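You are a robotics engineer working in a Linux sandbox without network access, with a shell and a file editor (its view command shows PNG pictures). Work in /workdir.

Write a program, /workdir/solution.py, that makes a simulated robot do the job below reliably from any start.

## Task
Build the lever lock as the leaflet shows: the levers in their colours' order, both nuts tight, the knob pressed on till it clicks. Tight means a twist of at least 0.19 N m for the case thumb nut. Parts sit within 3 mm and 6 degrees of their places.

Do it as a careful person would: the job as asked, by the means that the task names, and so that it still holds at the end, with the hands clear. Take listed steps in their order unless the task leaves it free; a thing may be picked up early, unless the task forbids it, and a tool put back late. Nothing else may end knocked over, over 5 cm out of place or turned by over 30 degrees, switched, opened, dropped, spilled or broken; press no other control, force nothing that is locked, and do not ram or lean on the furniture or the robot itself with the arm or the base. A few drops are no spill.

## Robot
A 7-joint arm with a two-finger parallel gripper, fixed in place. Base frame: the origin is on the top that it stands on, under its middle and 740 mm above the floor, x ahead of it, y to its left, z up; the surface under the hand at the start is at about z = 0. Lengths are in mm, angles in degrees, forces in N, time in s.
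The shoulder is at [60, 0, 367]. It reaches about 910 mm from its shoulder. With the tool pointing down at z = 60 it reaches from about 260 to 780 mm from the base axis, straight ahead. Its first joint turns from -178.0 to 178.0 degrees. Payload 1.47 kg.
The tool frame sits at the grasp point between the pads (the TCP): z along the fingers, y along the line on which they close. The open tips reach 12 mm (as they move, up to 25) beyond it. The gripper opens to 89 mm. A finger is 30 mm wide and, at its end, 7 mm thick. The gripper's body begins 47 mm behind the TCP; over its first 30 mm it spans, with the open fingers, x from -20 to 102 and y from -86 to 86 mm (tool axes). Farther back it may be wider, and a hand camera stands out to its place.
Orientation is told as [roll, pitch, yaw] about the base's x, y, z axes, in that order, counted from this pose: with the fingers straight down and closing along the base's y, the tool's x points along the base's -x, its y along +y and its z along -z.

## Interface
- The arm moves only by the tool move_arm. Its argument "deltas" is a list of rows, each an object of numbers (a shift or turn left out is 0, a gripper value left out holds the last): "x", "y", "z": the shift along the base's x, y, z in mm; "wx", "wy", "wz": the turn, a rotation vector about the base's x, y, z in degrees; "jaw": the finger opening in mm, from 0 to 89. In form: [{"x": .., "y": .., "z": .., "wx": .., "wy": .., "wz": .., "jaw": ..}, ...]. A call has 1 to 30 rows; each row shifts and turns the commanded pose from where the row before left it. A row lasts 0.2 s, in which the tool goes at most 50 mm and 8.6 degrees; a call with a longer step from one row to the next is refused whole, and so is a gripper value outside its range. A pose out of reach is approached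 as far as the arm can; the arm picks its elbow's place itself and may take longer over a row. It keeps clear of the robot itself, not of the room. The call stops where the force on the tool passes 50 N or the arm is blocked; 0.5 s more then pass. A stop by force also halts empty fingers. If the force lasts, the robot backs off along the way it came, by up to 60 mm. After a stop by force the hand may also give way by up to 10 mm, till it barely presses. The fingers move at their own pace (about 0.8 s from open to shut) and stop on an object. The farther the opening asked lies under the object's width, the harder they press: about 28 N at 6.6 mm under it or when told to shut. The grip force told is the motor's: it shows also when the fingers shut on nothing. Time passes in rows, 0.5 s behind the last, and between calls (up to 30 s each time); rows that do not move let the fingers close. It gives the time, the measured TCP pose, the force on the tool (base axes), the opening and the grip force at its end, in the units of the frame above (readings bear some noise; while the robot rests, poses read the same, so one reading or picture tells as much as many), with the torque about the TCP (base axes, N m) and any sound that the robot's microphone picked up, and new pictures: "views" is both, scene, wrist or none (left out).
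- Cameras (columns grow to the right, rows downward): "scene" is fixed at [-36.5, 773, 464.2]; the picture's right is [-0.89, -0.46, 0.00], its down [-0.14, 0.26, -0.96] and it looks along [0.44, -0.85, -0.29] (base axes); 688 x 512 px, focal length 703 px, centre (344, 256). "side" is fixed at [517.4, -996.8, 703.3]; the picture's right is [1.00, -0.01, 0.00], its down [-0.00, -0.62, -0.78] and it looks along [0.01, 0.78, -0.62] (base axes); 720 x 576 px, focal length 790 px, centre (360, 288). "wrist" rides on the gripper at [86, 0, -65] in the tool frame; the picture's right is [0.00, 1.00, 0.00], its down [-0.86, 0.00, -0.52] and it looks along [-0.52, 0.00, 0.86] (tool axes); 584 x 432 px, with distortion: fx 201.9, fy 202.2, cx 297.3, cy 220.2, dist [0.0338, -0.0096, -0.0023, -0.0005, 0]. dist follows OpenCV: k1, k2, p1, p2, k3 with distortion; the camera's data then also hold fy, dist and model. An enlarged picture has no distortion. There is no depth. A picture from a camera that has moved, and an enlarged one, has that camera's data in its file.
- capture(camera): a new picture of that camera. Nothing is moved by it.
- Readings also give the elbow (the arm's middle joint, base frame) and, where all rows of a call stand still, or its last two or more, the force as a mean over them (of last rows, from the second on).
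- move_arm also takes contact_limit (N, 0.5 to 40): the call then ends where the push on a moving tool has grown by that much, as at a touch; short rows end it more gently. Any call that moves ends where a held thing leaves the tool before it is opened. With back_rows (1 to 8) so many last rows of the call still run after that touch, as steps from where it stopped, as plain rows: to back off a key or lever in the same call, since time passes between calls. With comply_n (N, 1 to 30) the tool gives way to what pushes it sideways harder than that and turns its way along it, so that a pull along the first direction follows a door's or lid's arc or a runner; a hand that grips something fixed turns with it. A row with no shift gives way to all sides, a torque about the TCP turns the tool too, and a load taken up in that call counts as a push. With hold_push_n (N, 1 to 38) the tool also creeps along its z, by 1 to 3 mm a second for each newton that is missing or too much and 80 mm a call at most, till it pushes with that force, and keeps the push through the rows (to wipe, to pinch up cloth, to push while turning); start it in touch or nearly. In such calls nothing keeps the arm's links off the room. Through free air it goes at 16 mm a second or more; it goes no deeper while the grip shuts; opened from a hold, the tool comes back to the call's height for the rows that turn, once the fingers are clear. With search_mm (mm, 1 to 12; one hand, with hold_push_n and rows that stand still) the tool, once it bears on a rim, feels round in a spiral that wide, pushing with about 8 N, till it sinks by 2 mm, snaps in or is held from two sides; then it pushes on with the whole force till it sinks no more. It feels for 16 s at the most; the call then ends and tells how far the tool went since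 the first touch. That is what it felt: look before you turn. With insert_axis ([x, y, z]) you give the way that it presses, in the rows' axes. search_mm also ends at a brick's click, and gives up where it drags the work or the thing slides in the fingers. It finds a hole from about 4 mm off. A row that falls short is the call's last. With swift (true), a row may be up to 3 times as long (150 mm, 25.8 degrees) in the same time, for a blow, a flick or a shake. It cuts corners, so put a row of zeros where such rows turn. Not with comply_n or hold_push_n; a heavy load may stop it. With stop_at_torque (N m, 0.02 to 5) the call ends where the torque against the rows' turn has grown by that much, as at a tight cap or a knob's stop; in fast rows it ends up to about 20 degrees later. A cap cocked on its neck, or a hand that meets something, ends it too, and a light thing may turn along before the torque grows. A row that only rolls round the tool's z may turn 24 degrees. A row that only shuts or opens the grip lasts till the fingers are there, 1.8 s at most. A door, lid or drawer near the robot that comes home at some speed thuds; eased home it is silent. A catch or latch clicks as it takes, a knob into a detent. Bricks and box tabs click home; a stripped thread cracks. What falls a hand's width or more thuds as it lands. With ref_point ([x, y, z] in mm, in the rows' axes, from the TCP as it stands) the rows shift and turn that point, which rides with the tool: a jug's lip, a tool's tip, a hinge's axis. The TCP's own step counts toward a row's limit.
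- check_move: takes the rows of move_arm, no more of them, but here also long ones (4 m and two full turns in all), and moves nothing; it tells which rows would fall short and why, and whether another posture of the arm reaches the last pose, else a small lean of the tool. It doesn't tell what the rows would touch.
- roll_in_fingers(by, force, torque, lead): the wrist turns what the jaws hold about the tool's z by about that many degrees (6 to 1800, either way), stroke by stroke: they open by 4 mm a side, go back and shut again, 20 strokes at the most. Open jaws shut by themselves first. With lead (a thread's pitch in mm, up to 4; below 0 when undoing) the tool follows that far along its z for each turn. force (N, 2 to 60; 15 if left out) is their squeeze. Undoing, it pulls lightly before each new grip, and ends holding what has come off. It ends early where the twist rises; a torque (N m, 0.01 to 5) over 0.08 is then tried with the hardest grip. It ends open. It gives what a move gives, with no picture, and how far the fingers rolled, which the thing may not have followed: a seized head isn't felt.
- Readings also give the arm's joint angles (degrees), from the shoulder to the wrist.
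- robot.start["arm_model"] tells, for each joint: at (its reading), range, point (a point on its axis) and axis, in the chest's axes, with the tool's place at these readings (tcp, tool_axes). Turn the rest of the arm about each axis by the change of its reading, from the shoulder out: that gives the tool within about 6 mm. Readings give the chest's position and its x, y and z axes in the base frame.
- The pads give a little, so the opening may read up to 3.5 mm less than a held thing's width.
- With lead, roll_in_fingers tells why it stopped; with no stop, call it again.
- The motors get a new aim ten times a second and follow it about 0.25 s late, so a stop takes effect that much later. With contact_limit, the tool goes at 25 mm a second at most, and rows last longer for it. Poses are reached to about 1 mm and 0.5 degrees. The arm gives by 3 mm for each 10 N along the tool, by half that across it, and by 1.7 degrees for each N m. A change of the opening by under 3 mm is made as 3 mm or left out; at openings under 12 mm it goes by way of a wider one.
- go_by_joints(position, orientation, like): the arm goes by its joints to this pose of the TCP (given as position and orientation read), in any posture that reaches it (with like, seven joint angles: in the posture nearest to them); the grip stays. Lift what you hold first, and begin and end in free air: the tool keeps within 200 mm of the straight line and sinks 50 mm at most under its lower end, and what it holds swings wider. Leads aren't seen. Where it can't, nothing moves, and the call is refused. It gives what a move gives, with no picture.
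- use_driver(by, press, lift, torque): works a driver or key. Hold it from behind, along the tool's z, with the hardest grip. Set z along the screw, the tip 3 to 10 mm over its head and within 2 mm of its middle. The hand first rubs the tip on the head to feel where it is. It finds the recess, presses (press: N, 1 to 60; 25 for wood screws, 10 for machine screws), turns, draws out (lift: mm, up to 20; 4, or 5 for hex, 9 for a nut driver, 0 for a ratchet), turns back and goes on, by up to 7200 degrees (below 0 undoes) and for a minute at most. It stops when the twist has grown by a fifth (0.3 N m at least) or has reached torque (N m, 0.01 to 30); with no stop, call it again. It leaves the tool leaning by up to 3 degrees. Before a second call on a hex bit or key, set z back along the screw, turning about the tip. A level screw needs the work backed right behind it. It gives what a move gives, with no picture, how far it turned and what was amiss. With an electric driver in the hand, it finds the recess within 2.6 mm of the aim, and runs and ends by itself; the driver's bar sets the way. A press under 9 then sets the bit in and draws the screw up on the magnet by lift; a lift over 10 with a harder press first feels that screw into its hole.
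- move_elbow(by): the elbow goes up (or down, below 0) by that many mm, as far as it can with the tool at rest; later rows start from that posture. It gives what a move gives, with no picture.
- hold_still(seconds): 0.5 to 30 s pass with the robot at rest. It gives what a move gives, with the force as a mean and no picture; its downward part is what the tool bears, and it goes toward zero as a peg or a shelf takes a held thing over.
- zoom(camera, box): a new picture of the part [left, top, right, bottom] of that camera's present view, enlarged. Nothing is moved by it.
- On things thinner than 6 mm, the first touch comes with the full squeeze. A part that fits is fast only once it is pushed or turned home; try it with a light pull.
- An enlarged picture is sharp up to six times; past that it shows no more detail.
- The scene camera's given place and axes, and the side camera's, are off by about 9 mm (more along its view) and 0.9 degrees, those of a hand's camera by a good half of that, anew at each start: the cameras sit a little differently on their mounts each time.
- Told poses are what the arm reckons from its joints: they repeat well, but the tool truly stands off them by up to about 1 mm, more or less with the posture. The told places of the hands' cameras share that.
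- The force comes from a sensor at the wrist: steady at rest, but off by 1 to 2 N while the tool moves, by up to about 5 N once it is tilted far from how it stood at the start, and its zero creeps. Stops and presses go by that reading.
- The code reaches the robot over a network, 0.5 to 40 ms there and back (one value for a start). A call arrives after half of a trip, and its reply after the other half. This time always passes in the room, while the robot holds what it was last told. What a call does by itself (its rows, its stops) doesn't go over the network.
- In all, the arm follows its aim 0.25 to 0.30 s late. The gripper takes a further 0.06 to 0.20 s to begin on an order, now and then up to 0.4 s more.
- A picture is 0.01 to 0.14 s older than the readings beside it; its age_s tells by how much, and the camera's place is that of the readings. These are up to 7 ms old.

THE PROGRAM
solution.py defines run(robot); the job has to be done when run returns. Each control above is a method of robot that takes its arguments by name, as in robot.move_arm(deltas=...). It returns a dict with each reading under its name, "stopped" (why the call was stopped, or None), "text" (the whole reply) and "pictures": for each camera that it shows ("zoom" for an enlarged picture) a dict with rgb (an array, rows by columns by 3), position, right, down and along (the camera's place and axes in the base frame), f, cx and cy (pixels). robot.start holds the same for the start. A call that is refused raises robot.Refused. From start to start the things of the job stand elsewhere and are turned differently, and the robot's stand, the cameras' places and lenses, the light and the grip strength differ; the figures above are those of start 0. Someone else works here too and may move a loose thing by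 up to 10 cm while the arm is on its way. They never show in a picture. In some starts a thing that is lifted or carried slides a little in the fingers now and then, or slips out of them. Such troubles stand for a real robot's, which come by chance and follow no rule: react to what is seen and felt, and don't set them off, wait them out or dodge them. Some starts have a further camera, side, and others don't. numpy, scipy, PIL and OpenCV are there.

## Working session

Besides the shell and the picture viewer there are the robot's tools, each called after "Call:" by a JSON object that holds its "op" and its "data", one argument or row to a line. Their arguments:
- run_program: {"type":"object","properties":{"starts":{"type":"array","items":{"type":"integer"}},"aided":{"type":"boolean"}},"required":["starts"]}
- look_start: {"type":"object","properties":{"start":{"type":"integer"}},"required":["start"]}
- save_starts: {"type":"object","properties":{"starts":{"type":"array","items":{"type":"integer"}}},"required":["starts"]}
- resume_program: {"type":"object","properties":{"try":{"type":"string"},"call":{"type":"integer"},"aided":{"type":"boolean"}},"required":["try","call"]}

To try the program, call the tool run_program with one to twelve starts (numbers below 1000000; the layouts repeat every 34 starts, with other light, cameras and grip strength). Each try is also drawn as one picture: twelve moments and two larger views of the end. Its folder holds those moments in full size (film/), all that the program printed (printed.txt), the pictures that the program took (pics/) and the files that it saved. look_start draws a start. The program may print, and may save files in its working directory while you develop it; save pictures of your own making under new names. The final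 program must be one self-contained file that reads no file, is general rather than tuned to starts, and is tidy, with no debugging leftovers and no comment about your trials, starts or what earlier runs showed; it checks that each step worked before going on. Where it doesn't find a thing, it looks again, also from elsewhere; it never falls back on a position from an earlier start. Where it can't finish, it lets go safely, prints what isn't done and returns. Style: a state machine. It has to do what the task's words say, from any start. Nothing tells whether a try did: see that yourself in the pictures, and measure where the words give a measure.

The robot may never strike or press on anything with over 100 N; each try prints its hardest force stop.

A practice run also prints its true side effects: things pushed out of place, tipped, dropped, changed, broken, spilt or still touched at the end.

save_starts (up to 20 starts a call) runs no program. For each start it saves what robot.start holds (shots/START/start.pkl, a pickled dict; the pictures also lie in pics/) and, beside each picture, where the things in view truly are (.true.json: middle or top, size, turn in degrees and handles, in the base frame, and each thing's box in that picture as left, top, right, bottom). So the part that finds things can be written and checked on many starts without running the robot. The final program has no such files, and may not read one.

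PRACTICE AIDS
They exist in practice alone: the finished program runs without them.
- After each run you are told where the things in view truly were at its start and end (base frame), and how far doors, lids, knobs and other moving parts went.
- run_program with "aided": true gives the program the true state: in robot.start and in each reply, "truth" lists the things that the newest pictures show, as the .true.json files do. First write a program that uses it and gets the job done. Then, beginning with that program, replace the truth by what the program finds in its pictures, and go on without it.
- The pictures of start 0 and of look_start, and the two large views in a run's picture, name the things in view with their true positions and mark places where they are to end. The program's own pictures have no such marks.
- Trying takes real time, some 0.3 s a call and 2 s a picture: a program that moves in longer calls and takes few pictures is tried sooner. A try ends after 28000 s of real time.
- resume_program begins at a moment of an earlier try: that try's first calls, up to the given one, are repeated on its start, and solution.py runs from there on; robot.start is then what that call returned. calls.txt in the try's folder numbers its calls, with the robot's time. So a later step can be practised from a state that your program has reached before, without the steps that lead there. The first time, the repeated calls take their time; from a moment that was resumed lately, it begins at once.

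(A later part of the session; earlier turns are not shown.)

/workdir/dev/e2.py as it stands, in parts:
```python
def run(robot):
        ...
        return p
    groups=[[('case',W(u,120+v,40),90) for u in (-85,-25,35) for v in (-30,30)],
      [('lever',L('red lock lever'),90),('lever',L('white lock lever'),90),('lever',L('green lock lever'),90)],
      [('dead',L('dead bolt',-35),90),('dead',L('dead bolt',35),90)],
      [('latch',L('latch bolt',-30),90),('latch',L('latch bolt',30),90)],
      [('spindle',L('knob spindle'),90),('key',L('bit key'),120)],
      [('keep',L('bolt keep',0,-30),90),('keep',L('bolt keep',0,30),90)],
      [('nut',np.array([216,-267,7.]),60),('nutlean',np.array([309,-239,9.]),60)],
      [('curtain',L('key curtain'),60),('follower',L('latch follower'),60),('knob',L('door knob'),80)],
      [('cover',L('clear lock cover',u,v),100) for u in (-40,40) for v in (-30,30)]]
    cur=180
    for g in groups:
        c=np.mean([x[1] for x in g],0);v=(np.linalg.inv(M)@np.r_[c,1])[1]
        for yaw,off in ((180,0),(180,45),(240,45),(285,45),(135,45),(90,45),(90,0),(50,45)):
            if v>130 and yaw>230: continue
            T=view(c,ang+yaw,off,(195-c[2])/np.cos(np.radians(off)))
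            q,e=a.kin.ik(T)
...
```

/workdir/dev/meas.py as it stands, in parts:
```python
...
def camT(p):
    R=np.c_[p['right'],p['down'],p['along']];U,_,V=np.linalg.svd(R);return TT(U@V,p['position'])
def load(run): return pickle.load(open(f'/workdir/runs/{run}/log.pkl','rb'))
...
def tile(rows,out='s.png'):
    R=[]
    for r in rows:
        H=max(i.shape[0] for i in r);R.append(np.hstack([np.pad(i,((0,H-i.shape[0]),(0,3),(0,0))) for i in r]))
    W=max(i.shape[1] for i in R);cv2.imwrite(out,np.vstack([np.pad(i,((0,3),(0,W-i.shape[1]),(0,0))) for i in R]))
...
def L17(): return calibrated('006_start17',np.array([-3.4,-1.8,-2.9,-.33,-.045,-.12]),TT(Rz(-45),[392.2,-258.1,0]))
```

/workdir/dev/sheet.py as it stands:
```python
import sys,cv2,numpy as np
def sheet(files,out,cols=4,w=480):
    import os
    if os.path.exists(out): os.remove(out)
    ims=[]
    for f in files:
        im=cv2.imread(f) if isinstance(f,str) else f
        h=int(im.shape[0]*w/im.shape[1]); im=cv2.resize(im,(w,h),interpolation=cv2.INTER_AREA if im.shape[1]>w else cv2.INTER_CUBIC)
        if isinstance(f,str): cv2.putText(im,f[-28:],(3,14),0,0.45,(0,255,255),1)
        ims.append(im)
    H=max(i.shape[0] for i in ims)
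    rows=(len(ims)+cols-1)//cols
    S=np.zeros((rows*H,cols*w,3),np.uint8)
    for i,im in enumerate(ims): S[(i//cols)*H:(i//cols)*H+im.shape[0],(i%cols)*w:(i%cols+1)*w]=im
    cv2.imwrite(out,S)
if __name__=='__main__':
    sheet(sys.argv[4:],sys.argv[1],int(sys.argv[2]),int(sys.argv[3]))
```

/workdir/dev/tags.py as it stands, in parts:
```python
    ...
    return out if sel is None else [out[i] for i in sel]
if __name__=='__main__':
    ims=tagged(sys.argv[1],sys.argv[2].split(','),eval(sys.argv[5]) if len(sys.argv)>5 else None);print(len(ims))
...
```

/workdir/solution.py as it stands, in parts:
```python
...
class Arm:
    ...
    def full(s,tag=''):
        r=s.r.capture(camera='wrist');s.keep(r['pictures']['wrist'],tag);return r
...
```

```bash
mkdir -p /workdir/src; cd /workdir
cat > src/a_head.py <<'E'
"""Builds the lever lock.

The cameras are calibrated on the lock case, the parts are found by fitting solid models to the edges in
the pictures, and a state machine carries each part to its seat: look, plan, pick, check the hold, insert,
check the seat. Lengths are in mm, angles in degrees, poses are 4 x 4 matrices in the base frame.
"""
from collections import namedtuple
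from dataclasses import dataclass, field
from functools import cached_property, lru_cache

import cv2
import numpy as np
from scipy.optimize import least_squares
from scipy.spatial import ConvexHull
from scipy.spatial.transform import Rotation

# ---------------------------------------------------------------------------------------------- geometry

EX, EY, EZ = np.eye(3)


def norm(v):
    return np.linalg.norm(v, axis=-1)


def unit(v):
    v = np.asarray(v, float)
    return v / np.maximum(norm(v), 1e-9)[..., None]


def rigid(rotation=np.eye(3), place=(0, 0, 0)):
    pose = np.eye(4)
    pose[:3, :3], pose[:3, 3] = rotation, place
    return pose


def shift(x=0.0, y=0.0, z=0.0):
    return rigid(place=(x, y, z))


def turn(x=0.0, y=0.0, z=0.0):
    """The turn by a rotation vector."""
    return rigid(cv2.Rodrigues(np.radians([x, y, z]))[0])


def rotation_vector(pose):
    return np.degrees(Rotation.from_matrix(pose[:3, :3]).as_rotvec())


def inverse(pose):
    return rigid(pose[:3, :3].T, -pose[:3, :3].T @ pose[:3, 3])


def apply(pose, points):
    return np.asarray(points, float) @ pose[:3, :3].T + pose[:3, 3]


def undo(pose, points):
    return (np.asarray(points, float) - pose[:3, 3]) @ pose[:3, :3]


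def nudged(pose, step, pivot=None):
    """The pose after a step (shift, rotation vector) about a pivot, by default its own origin."""
    pivot = pose[:3, 3] if pivot is None else pivot
    return shift(*(pivot + step[:3])) @ turn(*step[3:]) @ shift(*-pivot) @ pose


def step_between(a, b, point=(0, 0, 0)):
    """The shift of a body's point and the rotation vector that lead from pose a to pose b."""
    return np.r_[apply(b, point) - apply(a, point), rotation_vector(b @ inverse(a))]


def angle_between(a, b):
    return np.degrees(np.arccos(np.clip(np.sum(unit(a) * unit(b), axis=-1), -1, 1)))


def aligning(a, b):
    """The least turn that takes direction a to direction b."""
    return turn(*unit(np.cross(a, b)) * angle_between(a, b))


def heading(v):
    return np.degrees(np.arctan2(v[1], v[0]))


def wrapped(angle):
    return (angle + 180) % 360 - 180


def lattice(*axes):
    return np.stack(np.meshgrid(*axes, indexing="ij"), -1).reshape(-1, len(axes))


def span(low, high, step):
    return np.linspace(low, high, int(np.ceil((high - low) / step - 1e-6)) + 1)


def arc(x, y, radius, start=0, end=360):
    angles = np.radians(span(start, end, 10 if end > start else -10))[:36]
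    return list(zip(x + radius * np.cos(angles), y + radius * np.sin(angles)))


def rectangle(x0, x1, y0, y1, radius=0):
    if not radius:
        return [(x0, y0), (x1, y0), (x1, y1), (x0, y1)]
    corners = rectangle(x0 + radius, x1 - radius, y0 + radius, y1 - radius)
    return [p for (x, y), a in zip(corners, (180, 270, 0, 90)) for p in arc(x, y, radius, a, a + 90)]


class Boxes:
    """A set of oriented boxes, each given by a pose and its limits (x0, x1, y0, y1, z0, z1)."""

    def __init__(self, items):
        self.items = list(items)
        limits = np.array([lim for _, lim in self.items], float).reshape(-1, 3, 2)
        self.half = np.abs(limits[..., 1] - limits[..., 0]) / 2
        self.poses = np.array([pose @ shift(*mid) for (pose, _), mid in zip(self.items, limits.mean(2))])

    def __add__(self, other):
        return Boxes(self.items + other.items)

    def moved(self, by):
        return Boxes((by @ pose, limits) for pose, limits in self.items)

    def local(self, points):
        return (points[None] - self.poses[:, None, :3, 3]) @ self.poses[:, :3, :3]

    def gaps(self, points):
        """Each box's distance from the nearest of the points; below zero where one lies inside."""
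        if not len(points):
            return np.full(len(self.half), 99.0)
        out = np.abs(self.local(points)) - self.half[:, None]
        return (norm(np.maximum(out, 0)) + np.minimum(out.max(2), 0)).min(1)

    def hide(self, points, eye):
        near, far = slab(self.local(points), self.local(eye[None]), self.half[:, None])
        return (far > near).any(0)

    def outline(self, step):
        """Points along all edges of the boxes."""
        points = []
        for pose, half in zip(self.poses, self.half):
            for axis in range(3):
                points.append(apply(pose, lattice(*[span(-h, h, step) if i == axis else (-h, h)
                                                    for i, h in enumerate(half)])))
        return np.vstack(points)


def slab(start, end, half):
    """The share of the way from start to end at which it enters and leaves a box around the origin."""
    way = end - start
    way = np.where(np.abs(way) < 1e-9, 1e-9, way)
    a, b = (-half - start) / way, (half - start) / way
    return np.maximum(np.minimum(a, b).max(-1), 0), np.minimum(np.maximum(a, b).min(-1), 1)
E
cat > src/b_solids.py <<'E'


# ------------------------------------------------------------------------------------------ solid models

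SAMPLE = 1.5        # spacing of the points on a model's edges and faces
CREASE = 28         # faces that meet at a larger angle show an edge


def walk(loop, closed=True):
    """Evenly spaced points along a polygon, with its direction there."""
    loop = np.array(list(loop) + list(loop[:1]) * closed, float)
    run = np.r_[0, np.cumsum(norm(np.diff(loop, axis=0)))]
    count = max(3, round(run[-1] / SAMPLE))
    at = (np.arange(count) + 0.5) * run[-1] / count
    points = np.c_[np.interp(at, run, loop[:, 0]), np.interp(at, run, loop[:, 1])]
    return points, unit(np.diff(loop, axis=0))[np.searchsorted(run, at) - 1]


def lift(points, z=0.0):
    return np.c_[points, np.broadcast_to(z, len(points))]


def edge_rows(point, along, face, other_face, sharp):
    rows = np.broadcast_arrays(point, along, face, other_face, np.full((len(point), 1), float(sharp)))
    return np.hstack(rows)[:, :13]


class Section:
    """A flat region, with the depth of any point inside it."""

    def __init__(self, loops):
        self.low = np.min(loops[0], axis=0) - 1
        size = np.max(loops[0], axis=0) + 1 - self.low
        self.cell = max(0.1, size.max() / 900)
        mask = np.zeros(np.ceil(size / self.cell).astype(int)[::-1], np.uint8)
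        cv2.fillPoly(mask, [np.int32((np.array(loop) - self.low) / self.cell) for loop in loops], 1)
        self.map = cv2.distanceTransform(mask, cv2.DIST_L2, 3).T * self.cell

    def depth(self, points):
        cell = np.clip(((points - self.low) / self.cell).astype(int), 0, np.array(self.map.shape) - 1)
        return self.map[cell[:, 0], cell[:, 1]]


class Prism:
    """An outline with holes, drawn out along the z of a frame. A solid with trust 0 only hides and blocks."""

    def __init__(self, outline, z0, z1, holes=(), frame=np.eye(4), trust=1.0):
        self.loops, self.z0, self.z1, self.frame, self.trust = [outline, *holes], z0, z1, frame, trust
        self.rims = np.zeros((0, 6))
        rows = []
        for number, loop in enumerate(self.loops):
            loop = np.array(loop, float)
            if (cv2.contourArea(np.float32(loop), True) > 0) != (number == 0):
                loop = loop[::-1]
            points, along = walk(loop)
            for z, cap in ((z0, -EZ), (z1, EZ)):
                rows.append(edge_rows(lift(points, z), lift(along), np.cross(lift(along), EZ), cap, True))
            walls = np.cross(unit(lift(np.roll(loop, -1, 0) - loop)), EZ)
            heights = walk([(z0, 0), (z1, 0)], False)[0][:, 0]
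            for corner, a, b in zip(loop, walls, np.roll(walls, 1, 0)):
                points = lift(np.tile(corner, (len(heights), 1)), heights)
                rows.append(edge_rows(points, EZ, a, b, angle_between(a, b) > CREASE))
        rows = np.vstack(rows)
        self.edges = np.c_[apply(frame, rows[:, :3]),
                           (rows[:, 3:12].reshape(-1, 3, 3) @ frame[:3, :3].T).reshape(-1, 9), rows[:, 12]]

    @cached_property
    def section(self):
        return Section(self.loops)

    def depth(self, points):
        p = undo(self.frame, points)
        return np.minimum(self.section.depth(p[:, :2]), np.minimum(p[:, 2] - self.z0, self.z1 - p[:, 2]))

    def skin(self):
        low, high = np.min(self.loops[0], axis=0), np.max(self.loops[0], axis=0)
        cap = lattice(span(low[0], high[0], 2), span(low[1], high[1], 2))
        cap = cap[self.section.depth(cap) > 0.3]
        wall = np.vstack([np.vstack([walk(loop)[0], loop]) for loop in self.loops])
        layers = [lift(wall, z) for z in span(self.z0, self.z1, 2)]
        return apply(self.frame, np.vstack(layers + [lift(cap, self.z0), lift(cap, self.z1)]))


class Lathe:
    """A profile of (radius, z), from the bottom out, up and in again, turned about an upright axis."""

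    def __init__(self, profile, x=0.0, y=0.0, trust=1.0):
        self.profile, self.axis, self.trust = np.array(profile, float), np.array([x, y, 0]), trust
        points, along = walk(self.profile)
        self.rims = np.c_[np.tile((x, y), (len(points), 1)), points, along[:, 1], -along[:, 0]]
        self.rims = self.rims[(points[:, 0] > 0.5) & (np.abs(along[:, 1]) > 0.05)]
        sides = unit(np.roll(self.profile, -1, 0) - self.profile) @ [[0, -1], [1, 0]]
        rows = [np.zeros((0, 13))]
        for (radius, z), a, b in zip(self.profile, sides, np.roll(sides, 1, 0)):
            if radius > 0 and angle_between(a, b) > CREASE:
                out = self.spokes(radius)
                rows.append(edge_rows(self.axis + out * radius + EZ * z, np.cross(EZ, out),
                                      out * a[0] + EZ * a[1], out * b[0] + EZ * b[1], True))
        self.edges = np.vstack(rows)

    @staticmethod
    def spokes(radius):
        angles = np.linspace(0, 2 * np.pi, max(12, round(2 * np.pi * radius / SAMPLE)), endpoint=False)
        return lift(np.c_[np.cos(angles), np.sin(angles)])

    @cached_property
    def section(self):
        return Section([np.c_[np.where(self.profile[:, 0] > 0, self.profile[:, 0], -2), self.profile[:, 1]]])

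    def depth(self, points):
        return self.section.depth(np.c_[norm((points - self.axis)[:, :2]), points[:, 2]])

    def skin(self):
        rings = np.vstack([walk(self.profile)[0], self.profile])
        return np.vstack([self.axis + self.spokes(r) * r + EZ * z for r, z in rings if r > 0.2])


def block(x0, x1, y0, y1, z0, z1, trust=1.0):
    return Prism(rectangle(x0, x1, y0, y1), z0, z1, trust=trust)


def pin(x, y, radius, z0, z1, tip, taper):
    return Lathe([(0, z0), (radius, z0), (radius, z1 - taper), (tip, z1), (0, z1)], x, y)


def tube(x, y, inner, outer, z0, z1):
    return Lathe([(inner, z0), (outer, z0), (outer, z1), (inner, z1)], x, y)


class Shape:
    """A rigid body made of solids. It tells which of its edges a camera sees and what it hides."""

    def __init__(self, *solids, cell=0.5):
        self.solids, self.cell = solids, cell
        seen = [s for s in solids if s.trust]
        self.edges = np.vstack([lift(s.edges, s.trust) for s in seen] + [np.zeros((0, 14))])
        self.rims = np.vstack([lift(s.rims, s.trust) for s in seen] + [np.zeros((0, 7))])

    @cached_property
    def skin(self):
        return np.vstack([s.skin() for s in self.solids])

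    @cached_property
    def hull(self):
        return self.skin[ConvexHull(self.skin).vertices]

    @cached_property
    def middle(self):
        return (self.hull.min(0) + self.hull.max(0)) / 2

    @cached_property
    def half(self):
        return self.hull.max(0) - self.middle

    @cached_property
    def radius(self):
        return norm(self.hull - self.middle).max()

    @cached_property
    def core(self):
        """Voxels that lie well inside the body."""
        low = self.middle - self.half
        core = np.zeros((2 * self.half / self.cell).astype(int) + 1, bool)
        for solid in self.solids:
            skin = solid.skin()
            first, last = ((skin.min(0) - low) / self.cell).astype(int), ((skin.max(0) - low) / self.cell).astype(int)
            last = np.minimum(last, np.array(core.shape) - 1)
            sheet = lattice(*(np.arange(first[i], last[i] + 1) for i in range(2)))
            for k in range(first[2], last[2] + 1):
                inside = solid.depth(low + (lift(sheet, k) + 0.5) * self.cell) > 0.9 * self.cell
                core[sheet[inside, 0], sheet[inside, 1], k] = True
        return core

    def holds(self, points):
        cells = np.floor((points - self.middle + self.half) / self.cell).astype(int)
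        kept = np.clip(cells, 0, np.array(self.core.shape) - 1)
        return self.core[kept[..., 0], kept[..., 1], kept[..., 2]] & (kept == cells).all(-1)

    def hide(self, points, eye):
        near, far = slab(points - self.middle, eye - self.middle, self.half)
        hidden = np.zeros(len(points), bool)
        rays = np.flatnonzero(far > near)
        if len(rays):
            way = eye - points[rays]
            count = int(((far - near)[rays] * norm(way)).max() / (2.5 * self.cell)) + 2
            at = near[rays, None] + (far - near)[rays, None] * np.linspace(0, 1, count)
            hidden[rays] = self.holds(points[rays, None] + at[..., None] * way[:, None]).any(1)
        return hidden

    def contour(self, eye, most=None):
        """Points on the creases and rims that face the eye, their directions and their weights."""
        e = self.edges
        ray = eye - e[:, :3]
        a, b = np.sum(ray * e[:, 6:9], 1) > 0, np.sum(ray * e[:, 9:12], 1) > 0
        e = e[(a != b) | (a & (e[:, 12] > 0))]
        points, along, weight = [e[:, :3]], [e[:, 3:6]], [e[:, 13]]
        x, y, radius, z, outward, upward, trust = self.rims.T
        off = np.maximum(np.hypot(eye[0] - x, eye[1] - y), 1e-6)
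        cosine = (outward * radius + upward * (z - eye[2])) / (outward * off)
        ok = np.abs(cosine) < 1
        for side in (1, -1):
            angle = (np.arctan2(eye[1] - y, eye[0] - x) + side * np.arccos(np.clip(cosine, -1, 1)))[ok]
            out = np.c_[np.cos(angle), np.sin(angle)]
            points.append(lift(np.c_[x, y][ok] + out * radius[ok, None], z[ok]))
            along.append(unit(np.cross(lift(out * outward[ok, None], upward[ok]), eye - points[-1])))
            weight.append(trust[ok])
        points, along, weight = np.vstack(points), np.vstack(along), np.concatenate(weight)
        weight = weight * norm(np.cross(along, unit(eye - points)))
        keep = np.flatnonzero(weight > 0.1)
        if most and len(keep) > most:
            keep = keep[np.linspace(0, len(keep) - 1, most).astype(int)]
        keep = keep[~self.hide(points[keep], eye)]
        return points[keep], along[keep], weight[keep]


class Body(namedtuple("Body", "shape pose")):
    def hide(self, points, eye):
        return self.shape.hide(undo(self.pose, points), undo(self.pose, eye))

    @property
    def middle(self):
        return apply(self.pose, self.shape.middle)
E
cat > dev/shapes_p.py <<'E'
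# parametrised shapes, for measuring
exec(open('/workdir/src/a_head.py').read()+open('/workdir/src/b_solids.py').read())
VAL={}
def p(n,v): return VAL.setdefault(n,v)
def case():
    X,Y,t,top,fl=p('X',75),p('Y',58),p('wall',3),p('top',61),p('floor',31);base=p('base',29)
    a,b,c,d=p('o1',-38),p('o2',-10),p('o3',23),p('o4',45)
    walls=[(X,a),(X-t,a),(X-t,-Y+t),(-X+t,-Y+t),(-X+t,Y-t),(X-t,Y-t),(X-t,d),(X,d),(X,Y),(-X,Y),(-X,-Y),(X,-Y)]
    S=[Prism(walls,fl,top),block(X-t,X,b,c,fl,top),block(-X,X,-Y,Y,base,fl,.3),block(p('wx0',-88),p('wx1',118),-p('wy',68),p('wy',68),11,base,.2)]
    S+=[tube(p('fx',-42),p('fy',34),p('fri',10.5),p('fro',13),fl,p('frz',36)),tube(p('cx',14),p('cy',4),p('cri',9.5),p('cro',12),fl,p('crz',37)),block(p('cx',0)-9.5,p('nibx',9.2),p('cy',0)-p('nibw',1.5),p('cy',0)+p('nibw',0),fl,p('nibz',37))]
    r,zt,tip,ta=p('gr',2.5),p('gz',45),p('gtip',1.3),p('gta',3)
    S+=[pin(p('gx',-12.6),p('fy',0)+s*p('gd',8.1),r,fl,zt,tip,ta) for s in (1,-1)]+[pin(p('fx',0)+1.2*0+s*p('hd',7.2),p('hy',14),r,fl,zt,tip,ta) for s in (1,-1)]
    S+=[pin(p('px',-20),p('py',-24),p('pr',2.8),fl,p('pz',61),p('ptip',1.5),p('pta',4))]
    for x,y in ((p('ax',52),p('ay',5)),(p('bx',-58),p('by',-30))):
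        S+=[Lathe([(0,fl),(p('postr',5),fl),(p('postr',5),p('postz',61)),(p('studr',3),p('postz',0)),(p('studr',3),p('studz',75)-p('studta',2)),(p('studtip',2),p('studz',0)),(0,p('studz',0))],x,y)]
    S+=[pin(p('kx',100),s*p('ky',30),p('kr',3),base,p('kz',59),p('ktip',1.5),p('kta',4)) for s in (1,-1)]
    return Shape(*S)
def dead():
    return Shape(Prism(rectangle(-62,p('dh',24),-p('dw',13),p('dw',13)),0,p('dt',4),[rectangle(p('ds0',-50.3),p('ds1',-34.8),-p('dsw',3.5),p('dsw',3.5),1.5)]),block(p('dh',24),p('de',62),-p('dhw',13),p('dhw',13),0,p('dhz',18)),pin(p('dsx',-3),0,p('dsr',2.5),p('dt',4),26,p('dstip',1.3),p('dsta',3)))
def lever():
    w=p('lw',14);e=p('le',60);r=p('lr',10);c=p('lc',4)
    out=arc(0,0,r,100,260)+[(p('lk',20),-w)]+arc(e-c,-w+c,c,270,360)+arc(e-c,w-c,c,0,90)+[(p('lk',20),w)]
    x0,x1,x2,x3,g=p('g0',28),p('g1',34.5),p('g2',40.5),p('g3',47),p('gw',7)
    return Shape(Prism(out,0,3,[arc(0,0,p('lh',3.5)),rectangle(x0,x1,-g,g),rectangle(x2,x3,-g,g)]))
def follower():
    s=p('fs',4.5)
    return Shape(Prism(arc(0,0,p('fr',10)),0,27,[rectangle(-s,s,-s,s)]),block(-p('faw',3.5),p('faw',3.5),-p('fal',26),-9.4,p('fa0',7),p('fa1',15)))
def curtain():
    R,r,s=p('cR',9),p('cr',4.3),p('cs',2.2);A,a=np.degrees(np.arcsin(s/R)),np.degrees(np.arcsin(s/r))
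    return Shape(Prism(arc(0,0,R,-180+A,180-A)+arc(0,0,r,180-a,-180+a),0,24))
SIDE=turn(90,0,0)
def latch():
    h=p('Lh',25);z=p('Lz',10)
    return Shape(block(-55,p('Lt',-49.5),-p('Ltw',12),p('Ltw',12),0,p('Ltz',10)),block(p('Lt',0),h,-p('Lw',5),p('Lw',5),0,z),Prism([(h,0),(p('Le',55),0),(p('Le',55),p('Lez',4)),(p('Lb',43),p('LH',18)),(h,p('LH',18))],-p('Lhw',10),p('Lhw',10),frame=SIDE))
def keep():
    X,Y=p('KX',15),p('KY',58);holes=[arc(p('Khx',8),s*p('Khy',30),p('Khr',3.5)) for s in (1,-1)]
    a,b,d=p('Ka',-41),p('Kb',48),p('Kd',1)
    return Shape(Prism([(X,-Y),(X,Y),(-X,Y),(-X,b),(d,b),(d,a),(-X,a),(-X,-Y)],0,p('KZ',32),holes),block(-X,d,a,b,p('Kz',27),p('KZ',32)))
def keyhole(x,y,r,s,e):
    a=np.degrees(np.arcsin(s/r));return arc(x,y,r,-180+a,180-a)+[(e,y+s),(e,y-s)]
def cover():
    kh=keyhole(p('Ckx',14),p('Cky',4),p('Ckr',4.3),p('Cks',2.2),p('Cke',-1))
    return Shape(Prism(rectangle(-75,75,-58,58),0,4,[arc(52,5,p('Chr',3.8)),arc(-58,-30,p('Chr',3.8)),arc(-42,34,p('Csr',6.5))],trust=.4),Prism(rectangle(p('Cb0',-10),p('Cb1',26),p('Cky',4)-p('Cbw',12),p('Cky',4)+p('Cbw',12),p('Cbr',9)),4,15,[kh]))
def nut():
    r=p('nr',3.3);R=p('nR',12.2);t=p('nt',11.7);c=p('nc',3.9)
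    return Shape(Lathe([(c,0),(t,0),(R,.8),(R,12.2),(t,13),(c,13),(r,12.4),(r,.6)]))
def spindle():
    s=p('ss',4)
    return Shape(block(-s,s,-s,s,0,p('sz',31)),pin(0,0,p('sr',5.5),p('sz',31),59,p('stip',3.8),p('sta',4)))
def key():
    return Shape(pin(0,0,p('yr',3.5),0,57,3.5,.01),Prism(arc(0,70,p('yR',14)),-p('yt',3.5),p('yt',3.5),[arc(0,70,p('yh',7))],frame=SIDE),block(p('yb',-13.5),-3,-1.5,1.5,p('yb0',2),p('yb1',18),0))
def knob():
    R,zc,up,dn=p('R',23),p('zc',31),44-p('zc',31),p('dn',13)
    A=np.radians(np.arange(-60,90,7.5))
    head=[(R*np.cos(a)**p('ex',1),zc+(up if a>0 else dn)*np.sign(a)*abs(np.sin(a))**p('ez',1)) for a in A]
    return Shape(Lathe([(5.7,0),(p('foot',14),0),(p('foot',14),p('fz',2)),(p('neck',9),p('nz',5)),(p('neck',9),17)]+head+[(0,44),(0,20),(5.7,20)]))
E
cat > src/d_vision.py <<'E'


# ------------------------------------------------------------------------------------------------ vision

Fit = namedtuple("Fit", "pose score seen")     # score: how much of the model's edges the pictures bear out
BINS = 8                                        # edge directions told apart in the coarse search


def camera_pose(picture):
    axes = np.c_[picture["right"], picture["down"], picture["along"]]
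    return rigid(Rotation.from_matrix(axes).as_matrix(), picture["position"])


def sample(image, pixels, fill=0):
    pixels = np.float32(pixels)
    return cv2.remap(image, pixels[..., 0], pixels[..., 1], cv2.INTER_LINEAR, borderValue=(fill,) * 4)


class View:
    """A picture without distortion, its camera's pose, and the boxes that stood in the way."""

    def __init__(self, picture, pose, screens=None):
        self.rgb, self.pose, self.screens = picture["rgb"], pose, screens
        self.f, self.centre = picture["f"], np.array([picture["cx"], picture["cy"]]) - 0.5
        self.size = np.array(self.rgb.shape[1::-1])
        self._edge_maps = {}

    @property
    def eye(self):
        return self.pose[:3, 3]

    def project(self, points):
        p = undo(self.pose, points)
        return p[..., :2] / np.maximum(p[..., 2:], 1.0) * self.f + self.centre

    def shows(self, pixels, margin=2):
        return ((pixels > margin) & (pixels < self.size - 1 - margin)).all(-1)

    def scale(self, point):
        """Pixels per mm at a point."""
        return self.f / max(undo(self.pose, point)[2], 1.0)

    @staticmethod
    def slopes_of(image, blur):
        image = cv2.GaussianBlur(np.float32(image), (0, 0), blur)
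        return cv2.Sobel(image, -1, 1, 0, scale=1 / 8), cv2.Sobel(image, -1, 0, 1, scale=1 / 8)

    @cached_property
    def slopes(self):
        return self.slopes_of(self.rgb, 0.8)

    def contour(self, body, others=(), most=None):
        """The visible edge points of a body, with their weights, their pixels and the edges' normals there."""
        points, along, weight = body.shape.contour(undo(body.pose, self.eye), most)
        points = apply(body.pose, points)
        pixels = self.project(points)
        keep = self.shows(pixels)
        for other in (*others, self.screens):
            if other is not None and keep.any():
                keep[keep] = ~other.hide(points[keep], self.eye)
        points, pixels = points[keep], pixels[keep]
        along = self.project(points + 0.1 * along[keep] @ body.pose[:3, :3].T) - pixels
        return points, weight[keep], pixels, unit(along) @ [[0, 1], [-1, 0]]

    def edges_across(self, pixels, normals, reach, count=4):
        """The offsets and strengths (0 to 1) of the best edges on a line across each point."""
        offsets = np.arange(-reach - 1, reach + 2)
        line = pixels[:, None] + offsets[:, None] * normals[:, None]
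        gx, gy = (sample(slope, line) for slope in self.slopes)
        nx, ny = normals[:, 0, None, None], normals[:, 1, None, None]
        across, along = norm(gx * nx + gy * ny), norm(gy * nx - gx * ny)
        left, mid, right = across[:, :-2], across[:, 1:-1], across[:, 2:]
        strongest = cv2.dilate(across, np.ones((1, 7)))[:, 1:-1]
        peak = (mid > left) & (mid >= right) & (mid > 0.5 * strongest)
        strength = np.maximum(mid - 1.5 * along[:, 1:-1] - 0.8, 0) * peak
        offset = offsets[1:-1] + 0.5 * (right - left) / np.maximum(2 * mid - left - right, 1e-6) * peak
        best = np.argsort(-strength, 1)[:, :count]
        strength = np.take_along_axis(strength, best, 1)
        return np.take_along_axis(offset, best, 1), strength / (strength + 5)

    def motion(self, points, normals):
        """How far each edge point moves across its edge, in pixels, as it shifts by 1 mm along x, y and z."""
        p = undo(self.pose, points)
        local = np.c_[normals, -np.sum(normals * p[:, :2], 1) / p[:, 2]] * (self.f / p[:, 2:])
        return local @ self.pose[:3, :3].T

    def edge_maps(self, shrink):
        """A smaller picture of the strength of the nearby edges in each direction."""
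        if shrink not in self._edge_maps:
            small = cv2.resize(self.rgb, None, fx=1 / shrink, fy=1 / shrink, interpolation=cv2.INTER_AREA)
            gx, gy = self.slopes_of(small, 0.6)
            maps = []
            for angle in np.arange(BINS) * np.pi / BINS:
                c, s = float(np.cos(angle)), float(np.sin(angle))
                strength = np.maximum(norm(gx * c + gy * s) - 1.2 * norm(gy * c - gx * s) - 1, 0)
                strength = cv2.dilate(strength / (strength + 10), np.ones((3, 3)))
                maps.append(cv2.GaussianBlur(strength, (0, 0), 0.8) - 0.7 * cv2.blur(strength, (15, 15)))
            self._edge_maps[shrink] = np.pad(maps, ((0, 0), (1, 1), (1, 1)))
        return self._edge_maps[shrink]


def refine(body, views, others=(), spread=(3, 3, 3, 5, 5, 5), frame=np.eye(4), reach=3.0, slack=0.15, most=900):
    """Fits a body's pose to the edges in the views.

    spread is how far the pose may be off, along and about the axes of frame; reach is how far from the
    model an edge is sought, and slack how far the views may disagree, both in mm.
    """
    shape, pose = body
    axes = np.kron(np.eye(2), frame[:3, :3])
    prior = axes @ np.diag(1 / np.square(spread)) @ axes.T
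    score = seen = 0.0
    rounds = np.geomspace(reach, min(reach, 4 * slack), 4 if reach > 1.5 else 2)
    for wide, narrow in zip(rounds, np.r_[rounds[1:], 2 * slack]):
        pivot = apply(pose, shape.middle)
        rows = []
        for view in views:
            points, weight, pixels, normals = view.contour(Body(shape, pose), others, most)
            if len(points) < 8:
                continue
            motion = view.motion(points, normals)
            scale = norm(motion)[:, None]
            offset, strength = view.edges_across(pixels, normals, int(np.clip(wide * np.median(scale), 3, 45)))
            slope = np.c_[motion, np.radians(np.cross(points - pivot, motion))] / scale
            rows.append(np.c_[slope, offset / scale, strength, weight, np.maximum(slack, 0.7 / scale)])
        if not rows:
            return Fit(pose, 0.0, 0.0)
        slope, offset, strength, weight, blur = np.split(np.vstack(rows), (6, 10, 14, 15), axis=1)
        weight = weight[:, 0]
        back = step_between(pose, body.pose, shape.middle)
        step = np.zeros(6)
        for width in np.geomspace(wide / 2, narrow / 2, 6):
            width = np.maximum(width, blur)
            belief = strength * np.exp(-0.5 * np.square((offset - (slope @ step)[:, None]) / width))
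            share = belief / (belief.sum(1, keepdims=True) + 0.15)
            worth = weight * min(0.3, 40 * len(rows) / weight.sum()) / np.square(width[:, 0])
            step = np.linalg.solve(slope.T @ (slope * (worth * share.sum(1))[:, None]) + prior,
                                   slope.T @ (worth * (share * offset).sum(1)) + prior @ back)
        pose = nudged(pose, step, pivot)
        match = strength * np.exp(-0.5 * np.square((offset - (slope @ step)[:, None]) / (1.5 * blur)))
        score, seen = match.max(1) @ weight / weight.sum(), weight.sum()
    return Fit(pose, score, seen)


def sweep(body, views, shifts, others=(), cell=0.9):
    """How well a body's edges match the views at each of many shifts, on pictures of about cell mm a pixel."""
    total, weights = np.zeros(len(shifts)), 1e-6
    for view in views:
        _, weight, pixels, normals = view.contour(body, others, 220)
        if len(pixels) < 8:
            continue
        shrink = max(1, round(view.scale(body.middle) * cell))
        maps = view.edge_maps(shrink)
        moved = pixels[None] + (view.project(body.middle + shifts) - view.project(body.middle))[:, None]
        x, y = np.moveaxis(((moved + 0.5) / shrink + 1).astype(np.int32), -1, 0)
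        bins = np.round(np.arctan2(normals[:, 1], normals[:, 0]) / np.pi * BINS).astype(int) % BINS
        total += maps[bins, np.clip(y, 0, maps.shape[1] - 1), np.clip(x, 0, maps.shape[2] - 1)] @ weight
        weights += weight.sum()
    return total / weights
E
cat > dev/fitdims.py <<'E'
import sys,time
from meas import L17,sheet,pickle
from shapes_p import *
import shapes_p
exec(open('/workdir/src/d_vision.py').read())
def draw(view,bodies,others=(),z=1):
    im=cv2.resize(view.rgb[...,::-1],None,fx=z,fy=z,interpolation=cv2.INTER_CUBIC)
    for b in bodies:
        _,w,px,n=view.contour(b,others)
        for q in px: cv2.circle(im,tuple(int(v) for v in (q+.5)*z*16-8),int(12*z),(255,0,255),-1,cv2.LINE_AA,4)
    return im
def fitdims(build,inst,iters=(2.5,1.5,1,.6,.5),fixed=()):
    """inst: list of (pose, [stations: [views]]); every station gets its own small shift"""
    VAL.clear();shape=build();names=[n for n in VAL if n not in fixed];v0=dict(VAL)
    poses=[refine(Body(shape,P),[v for s in S for v in s],slack=.4).pose for P,S in inst]
    offs=[[np.zeros(6) for s in S] for P,S in inst]
    for reach in iters:
        shape=build();core=shape.core;pert=[]
        for n in names:
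            for eps in (.004,-.004):
                VAL[n]+=eps;s2=build();VAL[n]-=eps
                if s2.edges.shape==shape.edges.shape and s2.rims.shape==shape.rims.shape:break
            else: s2=shape
            pert.append((s2,eps))
        N=len(names)+sum(6+6*len(S) for P,S in inst);H=np.zeros((N,N));g=np.zeros(N);k=len(names);sc=[]
        for i,n in enumerate(names): H[i,i]+=1/1.5**2;g[i]+=(v0[n]-VAL[n])/1.5**2
        def raw(s,eye):
            h=s.hide;s.hide=lambda p,e:np.zeros(len(p),bool);r=s.contour(eye)[0];s.hide=h;return r
        from scipy.spatial import cKDTree
        for ii,(P0,S) in enumerate(inst):
            kp=k;k+=6;H[kp:kp+6,kp:kp+6]+=np.eye(6)/25
            for si,st in enumerate(S):
                ks=k;k+=6;pr=1/np.square([.3]*3+[.06]*3);H[ks:ks+6,ks:ks+6]+=np.diag(pr);g[ks:ks+6]-=pr*offs[ii][si]
                piv=apply(poses[ii],shape.middle);P=nudged(poses[ii],offs[ii][si],piv);eye=undo(P,st[0].eye)
                trees=[raw(s2,eye) for s2,e in pert];tr=[cKDTree(t) for t in trees]
                for v in st:
                    pts,w,px,nr=v.contour(Body(shape,P))
                    if len(pts)<8: continue
                    mo=v.motion(pts,nr);s=norm(mo)[:,None];o,stg=v.edges_across(px,nr,int(max(3,reach*np.median(s))));o=o/s
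                    b=stg*np.exp(-.5*(o/(reach/2.5))**2);sh=b/(b.sum(1,keepdims=True)+.15);sc.append(b.max(1).mean())
                    J=np.zeros((len(pts),N));loc=undo(P,pts)
                    for j,(t,T,(s2,eps)) in enumerate(zip(trees,tr,pert)):
                        d,ix=T.query(loc);J[:,j]=np.sum(((t[ix]-loc)@P[:3,:3].T)*mo/s,1)/eps*(d<.05)
                    J[:,kp:kp+6]=J[:,ks:ks+6]=np.c_[mo,np.radians(np.cross(pts-piv,mo))]/s
                    W=w*.3/.15**2;H+=J.T@(J*(W*sh.sum(1))[:,None]);g+=J.T@(W*(sh*o).sum(1))
        x=np.linalg.solve(H,g);sd=np.sqrt(np.diag(np.linalg.inv(H)));k=len(names)
        for i,n in enumerate(names): VAL[n]+=x[i]
        for ii,(P0,S) in enumerate(inst):
            poses[ii]=nudged(poses[ii],x[k:k+6],apply(poses[ii],shape.middle));k+=6
            for si in range(len(S)): offs[ii][si]+=x[k:k+6];k+=6
    print(build.__name__,'score %.2f'%np.mean(sc),' '.join('%s=%.2f%s'%(n,VAL[n],'?' if sd[i]>.15 else '') for i,n in enumerate(names)))
    for P,o in zip(poses,offs): print('   pose',P[:3,3].round(2),rotation_vector(P).round(2),'offs',np.std(o,0).round(2))
    shape=build()
    return [draw(v,[Body(shape,nudged(P,o,apply(P,shape.middle)))]) for P,O,(_,S) in zip(poses,offs,inst) for o,st in zip(O,S) for v in st]
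def stations(L,tag,pick=None):
    d={}
    for l in L:
        if l['tag']==tag: d.setdefault(l['st'],[]).append(View(l['pic'],l['C']))
    return [v if pick is None else [v[pick]] for v in d.values()]
if __name__=='__main__':
    L=L17();S=lambda *a:stations(L,*a);out=[]
    jobs=dict(case=(case,[(shift(-46,121),S('case'))]),dead=(dead,[(shift(-195,39,18)@turn(z=90),S('dead'))]),
      lever=(lever,[(shift(-322,174+d,19),S('lever',i)) for i,d in enumerate((0,-58,58))]),follower=(follower,[(shift(175,54,11),S('follower'))]),curtain=(curtain,[(shift(120,51,11),S('curtain'))]),
      latch=(latch,[(shift(-201,175,11)@turn(z=73),S('latch'))]),keep=(keep,[(shift(53,-66)@turn(z=-74),S('keep'))]),cover=(cover,[(shift(192,191,19),S('cover'))]),
      nut=(nut,[(shift(-118,-131),S('nut'))]),spindle=(spindle,[(shift(0,1,11),S('spindle'))]),key=(key,[(shift(65,1,11),S('key'))]),knob=(knob,[(shift(240,66,11),S('knob'))]))
    for n in sys.argv[1:]:
        t=time.time();ims=fitdims(*jobs[n],fixed=('X','fx') if 0 else ());out+=[ims[1],ims[len(ims)*2//3]]
    sheet(out,'s.png',min(len(out),4),500)
E
cd dev; time python3 fitdims.py case dead lever follower curtain latch keep cover nut spindle key knob
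```

```text
case score 0.59 X=74.92 Y=57.83 wall=3.66 top=59.69? floor=31.95? base=27.80? o1=-37.77 o2=-10.18 o3=23.14 o4=44.84 wx0=-87.21 wx1=119.27 wy=68.48 fx=-41.91 fy=33.98 fri=10.51 fro=12.84 frz=36.62? cx=14.04 cy=3.99 cri=9.65 cro=11.90 crz=35.54? nibx=8.93 nibw=1.34 nibz=35.57? gr=2.50 gz=43.90? gtip=1.31 gta=2.06 gx=-12.74 gd=8.18 hd=7.31 hy=14.03 px=-19.97 py=-23.95 pr=3.00 pz=59.34? ptip=1.52 pta=2.63 ax=52.07 ay=5.04 bx=-58.01 by=-30.00 postr=5.01 postz=59.97? studr=2.98 studz=73.85? studta=1.55 studtip=2.00 kx=100.09 ky=30.00 kr=3.00 kz=57.90? ktip=1.52 kta=2.24
   pose [-45.88 120.86   1.52] [ 0.08 -0.08 -0.01] offs [0.12 0.09 0.18 0.03 0.04 0.01]
dead score 0.70 dh=24.16 dw=12.89 dt=3.72 ds0=-51.63 ds1=-36.06 dsw=3.62 de=61.91 dhw=12.80 dhz=17.37 dsx=-4.01 dsr=2.49 dstip=1.32 dsta=2.12?
   pose [-195.03   38.82   18.26] [1.2e-01 5.0e-02 9.0e+01] offs [0.06 0.18 0.15 0.02 0.01 0.03]
lever score 0.60 lw=13.97 le=60.08 lr=9.83 lc=4.14 lk=20.39? g0=28.07 g1=34.51 g2=40.77 g3=47.40 gw=6.98 lh=3.55
   pose [-321.8   173.88   19.43] [ 0.19 -0.22 -0.01] offs [0.11 0.14 0.09 0.   0.   0.01]
   pose [-321.96  115.84   19.11] [ 0.22 -0.06 -0.01] offs [0.08 0.24 0.11 0.01 0.02 0.03]
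   pose [-321.9   232.02   19.2 ] [ 0.35 -0.24 -0.09] offs [0.07 0.18 0.08 0.01 0.01 0.02]
follower score 0.76 fs=4.46 fr=9.98 faw=3.90 fal=25.92 fa0=4.25 fa1=10.81
   pose [175.15  53.82  11.37] [ 0.07 -0.07 -0.01] offs [0.09 0.12 0.07 0.01 0.   0.  ]
curtain score 0.77 cR=8.96 cr=4.29 cs=2.33
   pose [120.12  50.93  11.31] [ 0.19 -0.15  0.04] offs [0.07 0.1  0.07 0.   0.   0.  ]
latch score 0.66 Lh=23.18 Lz=9.55 Lt=-49.08 Ltw=11.87 Ltz=9.42 Lw=4.93 Le=54.97? Lez=3.58? Lb=44.00 LH=17.72 Lhw=9.86
   pose [-201.15  175.51   11.66] [-3.000e-02  1.100e-01  7.283e+01] offs [0.13 0.1  0.11 0.01 0.01 0.02]
keep score 0.46 KX=15.00 KY=57.96 Khx=7.99 Khy=30.00 Khr=3.52 Ka=-41.00 Kb=48.02 Kd=0.99 KZ=31.78 Kz=26.72
   pose [ 52.22 -65.21   0.71] [ 9.000e-02  1.000e-02 -7.391e+01] offs [0.13 0.15 0.11 0.01 0.02 0.01]
cover score 0.50 Ckx=13.98 Cky=3.59 Ckr=4.29 Cks=2.29 Cke=-1.13 Chr=3.51 Csr=6.45 Cb0=-9.83 Cb1=25.82 Cbw=11.80 Cbr=9.79
   pose [192.12 190.93  20.19] [ 0.25 -0.    0.02] offs [0.12 0.16 0.19 0.16 0.12 0.06]
nut score 0.41 nr=3.38 nR=12.27 nt=11.63 nc=3.77
   pose [-1.1868e+02 -1.3037e+02  1.1000e-01] [ 0.02  0.18 -0.58] offs [0.11 0.14 0.1  0.   0.   0.  ]
spindle score 0.48 ss=3.80 sz=34.95 sr=5.71 stip=4.50 sta=1.92?
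   pose [ 0.14  0.7  11.46] [-0.13  0.01 -0.3 ] offs [0.1  0.07 0.08 0.02 0.01 0.  ]
key score 0.54 yr=3.59 yR=13.94 yt=2.99 yh=6.54 yb=-13.50? yb0=2.00? yb1=18.00?
   pose [65.2   0.82 11.57] [ 0.11 -0.13 -0.17] offs [0.11 0.09 0.11 0.03 0.01 0.01]
knob score 0.71 R=23.02 zc=28.13? dn=11.05? ex=0.62 ez=0.75 foot=14.00 fz=0.11 neck=9.02 nz=3.19
   pose [240.19  65.83  13.31] [0.   0.01 0.44] offs [0.14 0.12 0.06 0.   0.   0.  ]
real	0m28.697s
user	0m40.942s
sys	0m1.613s
```

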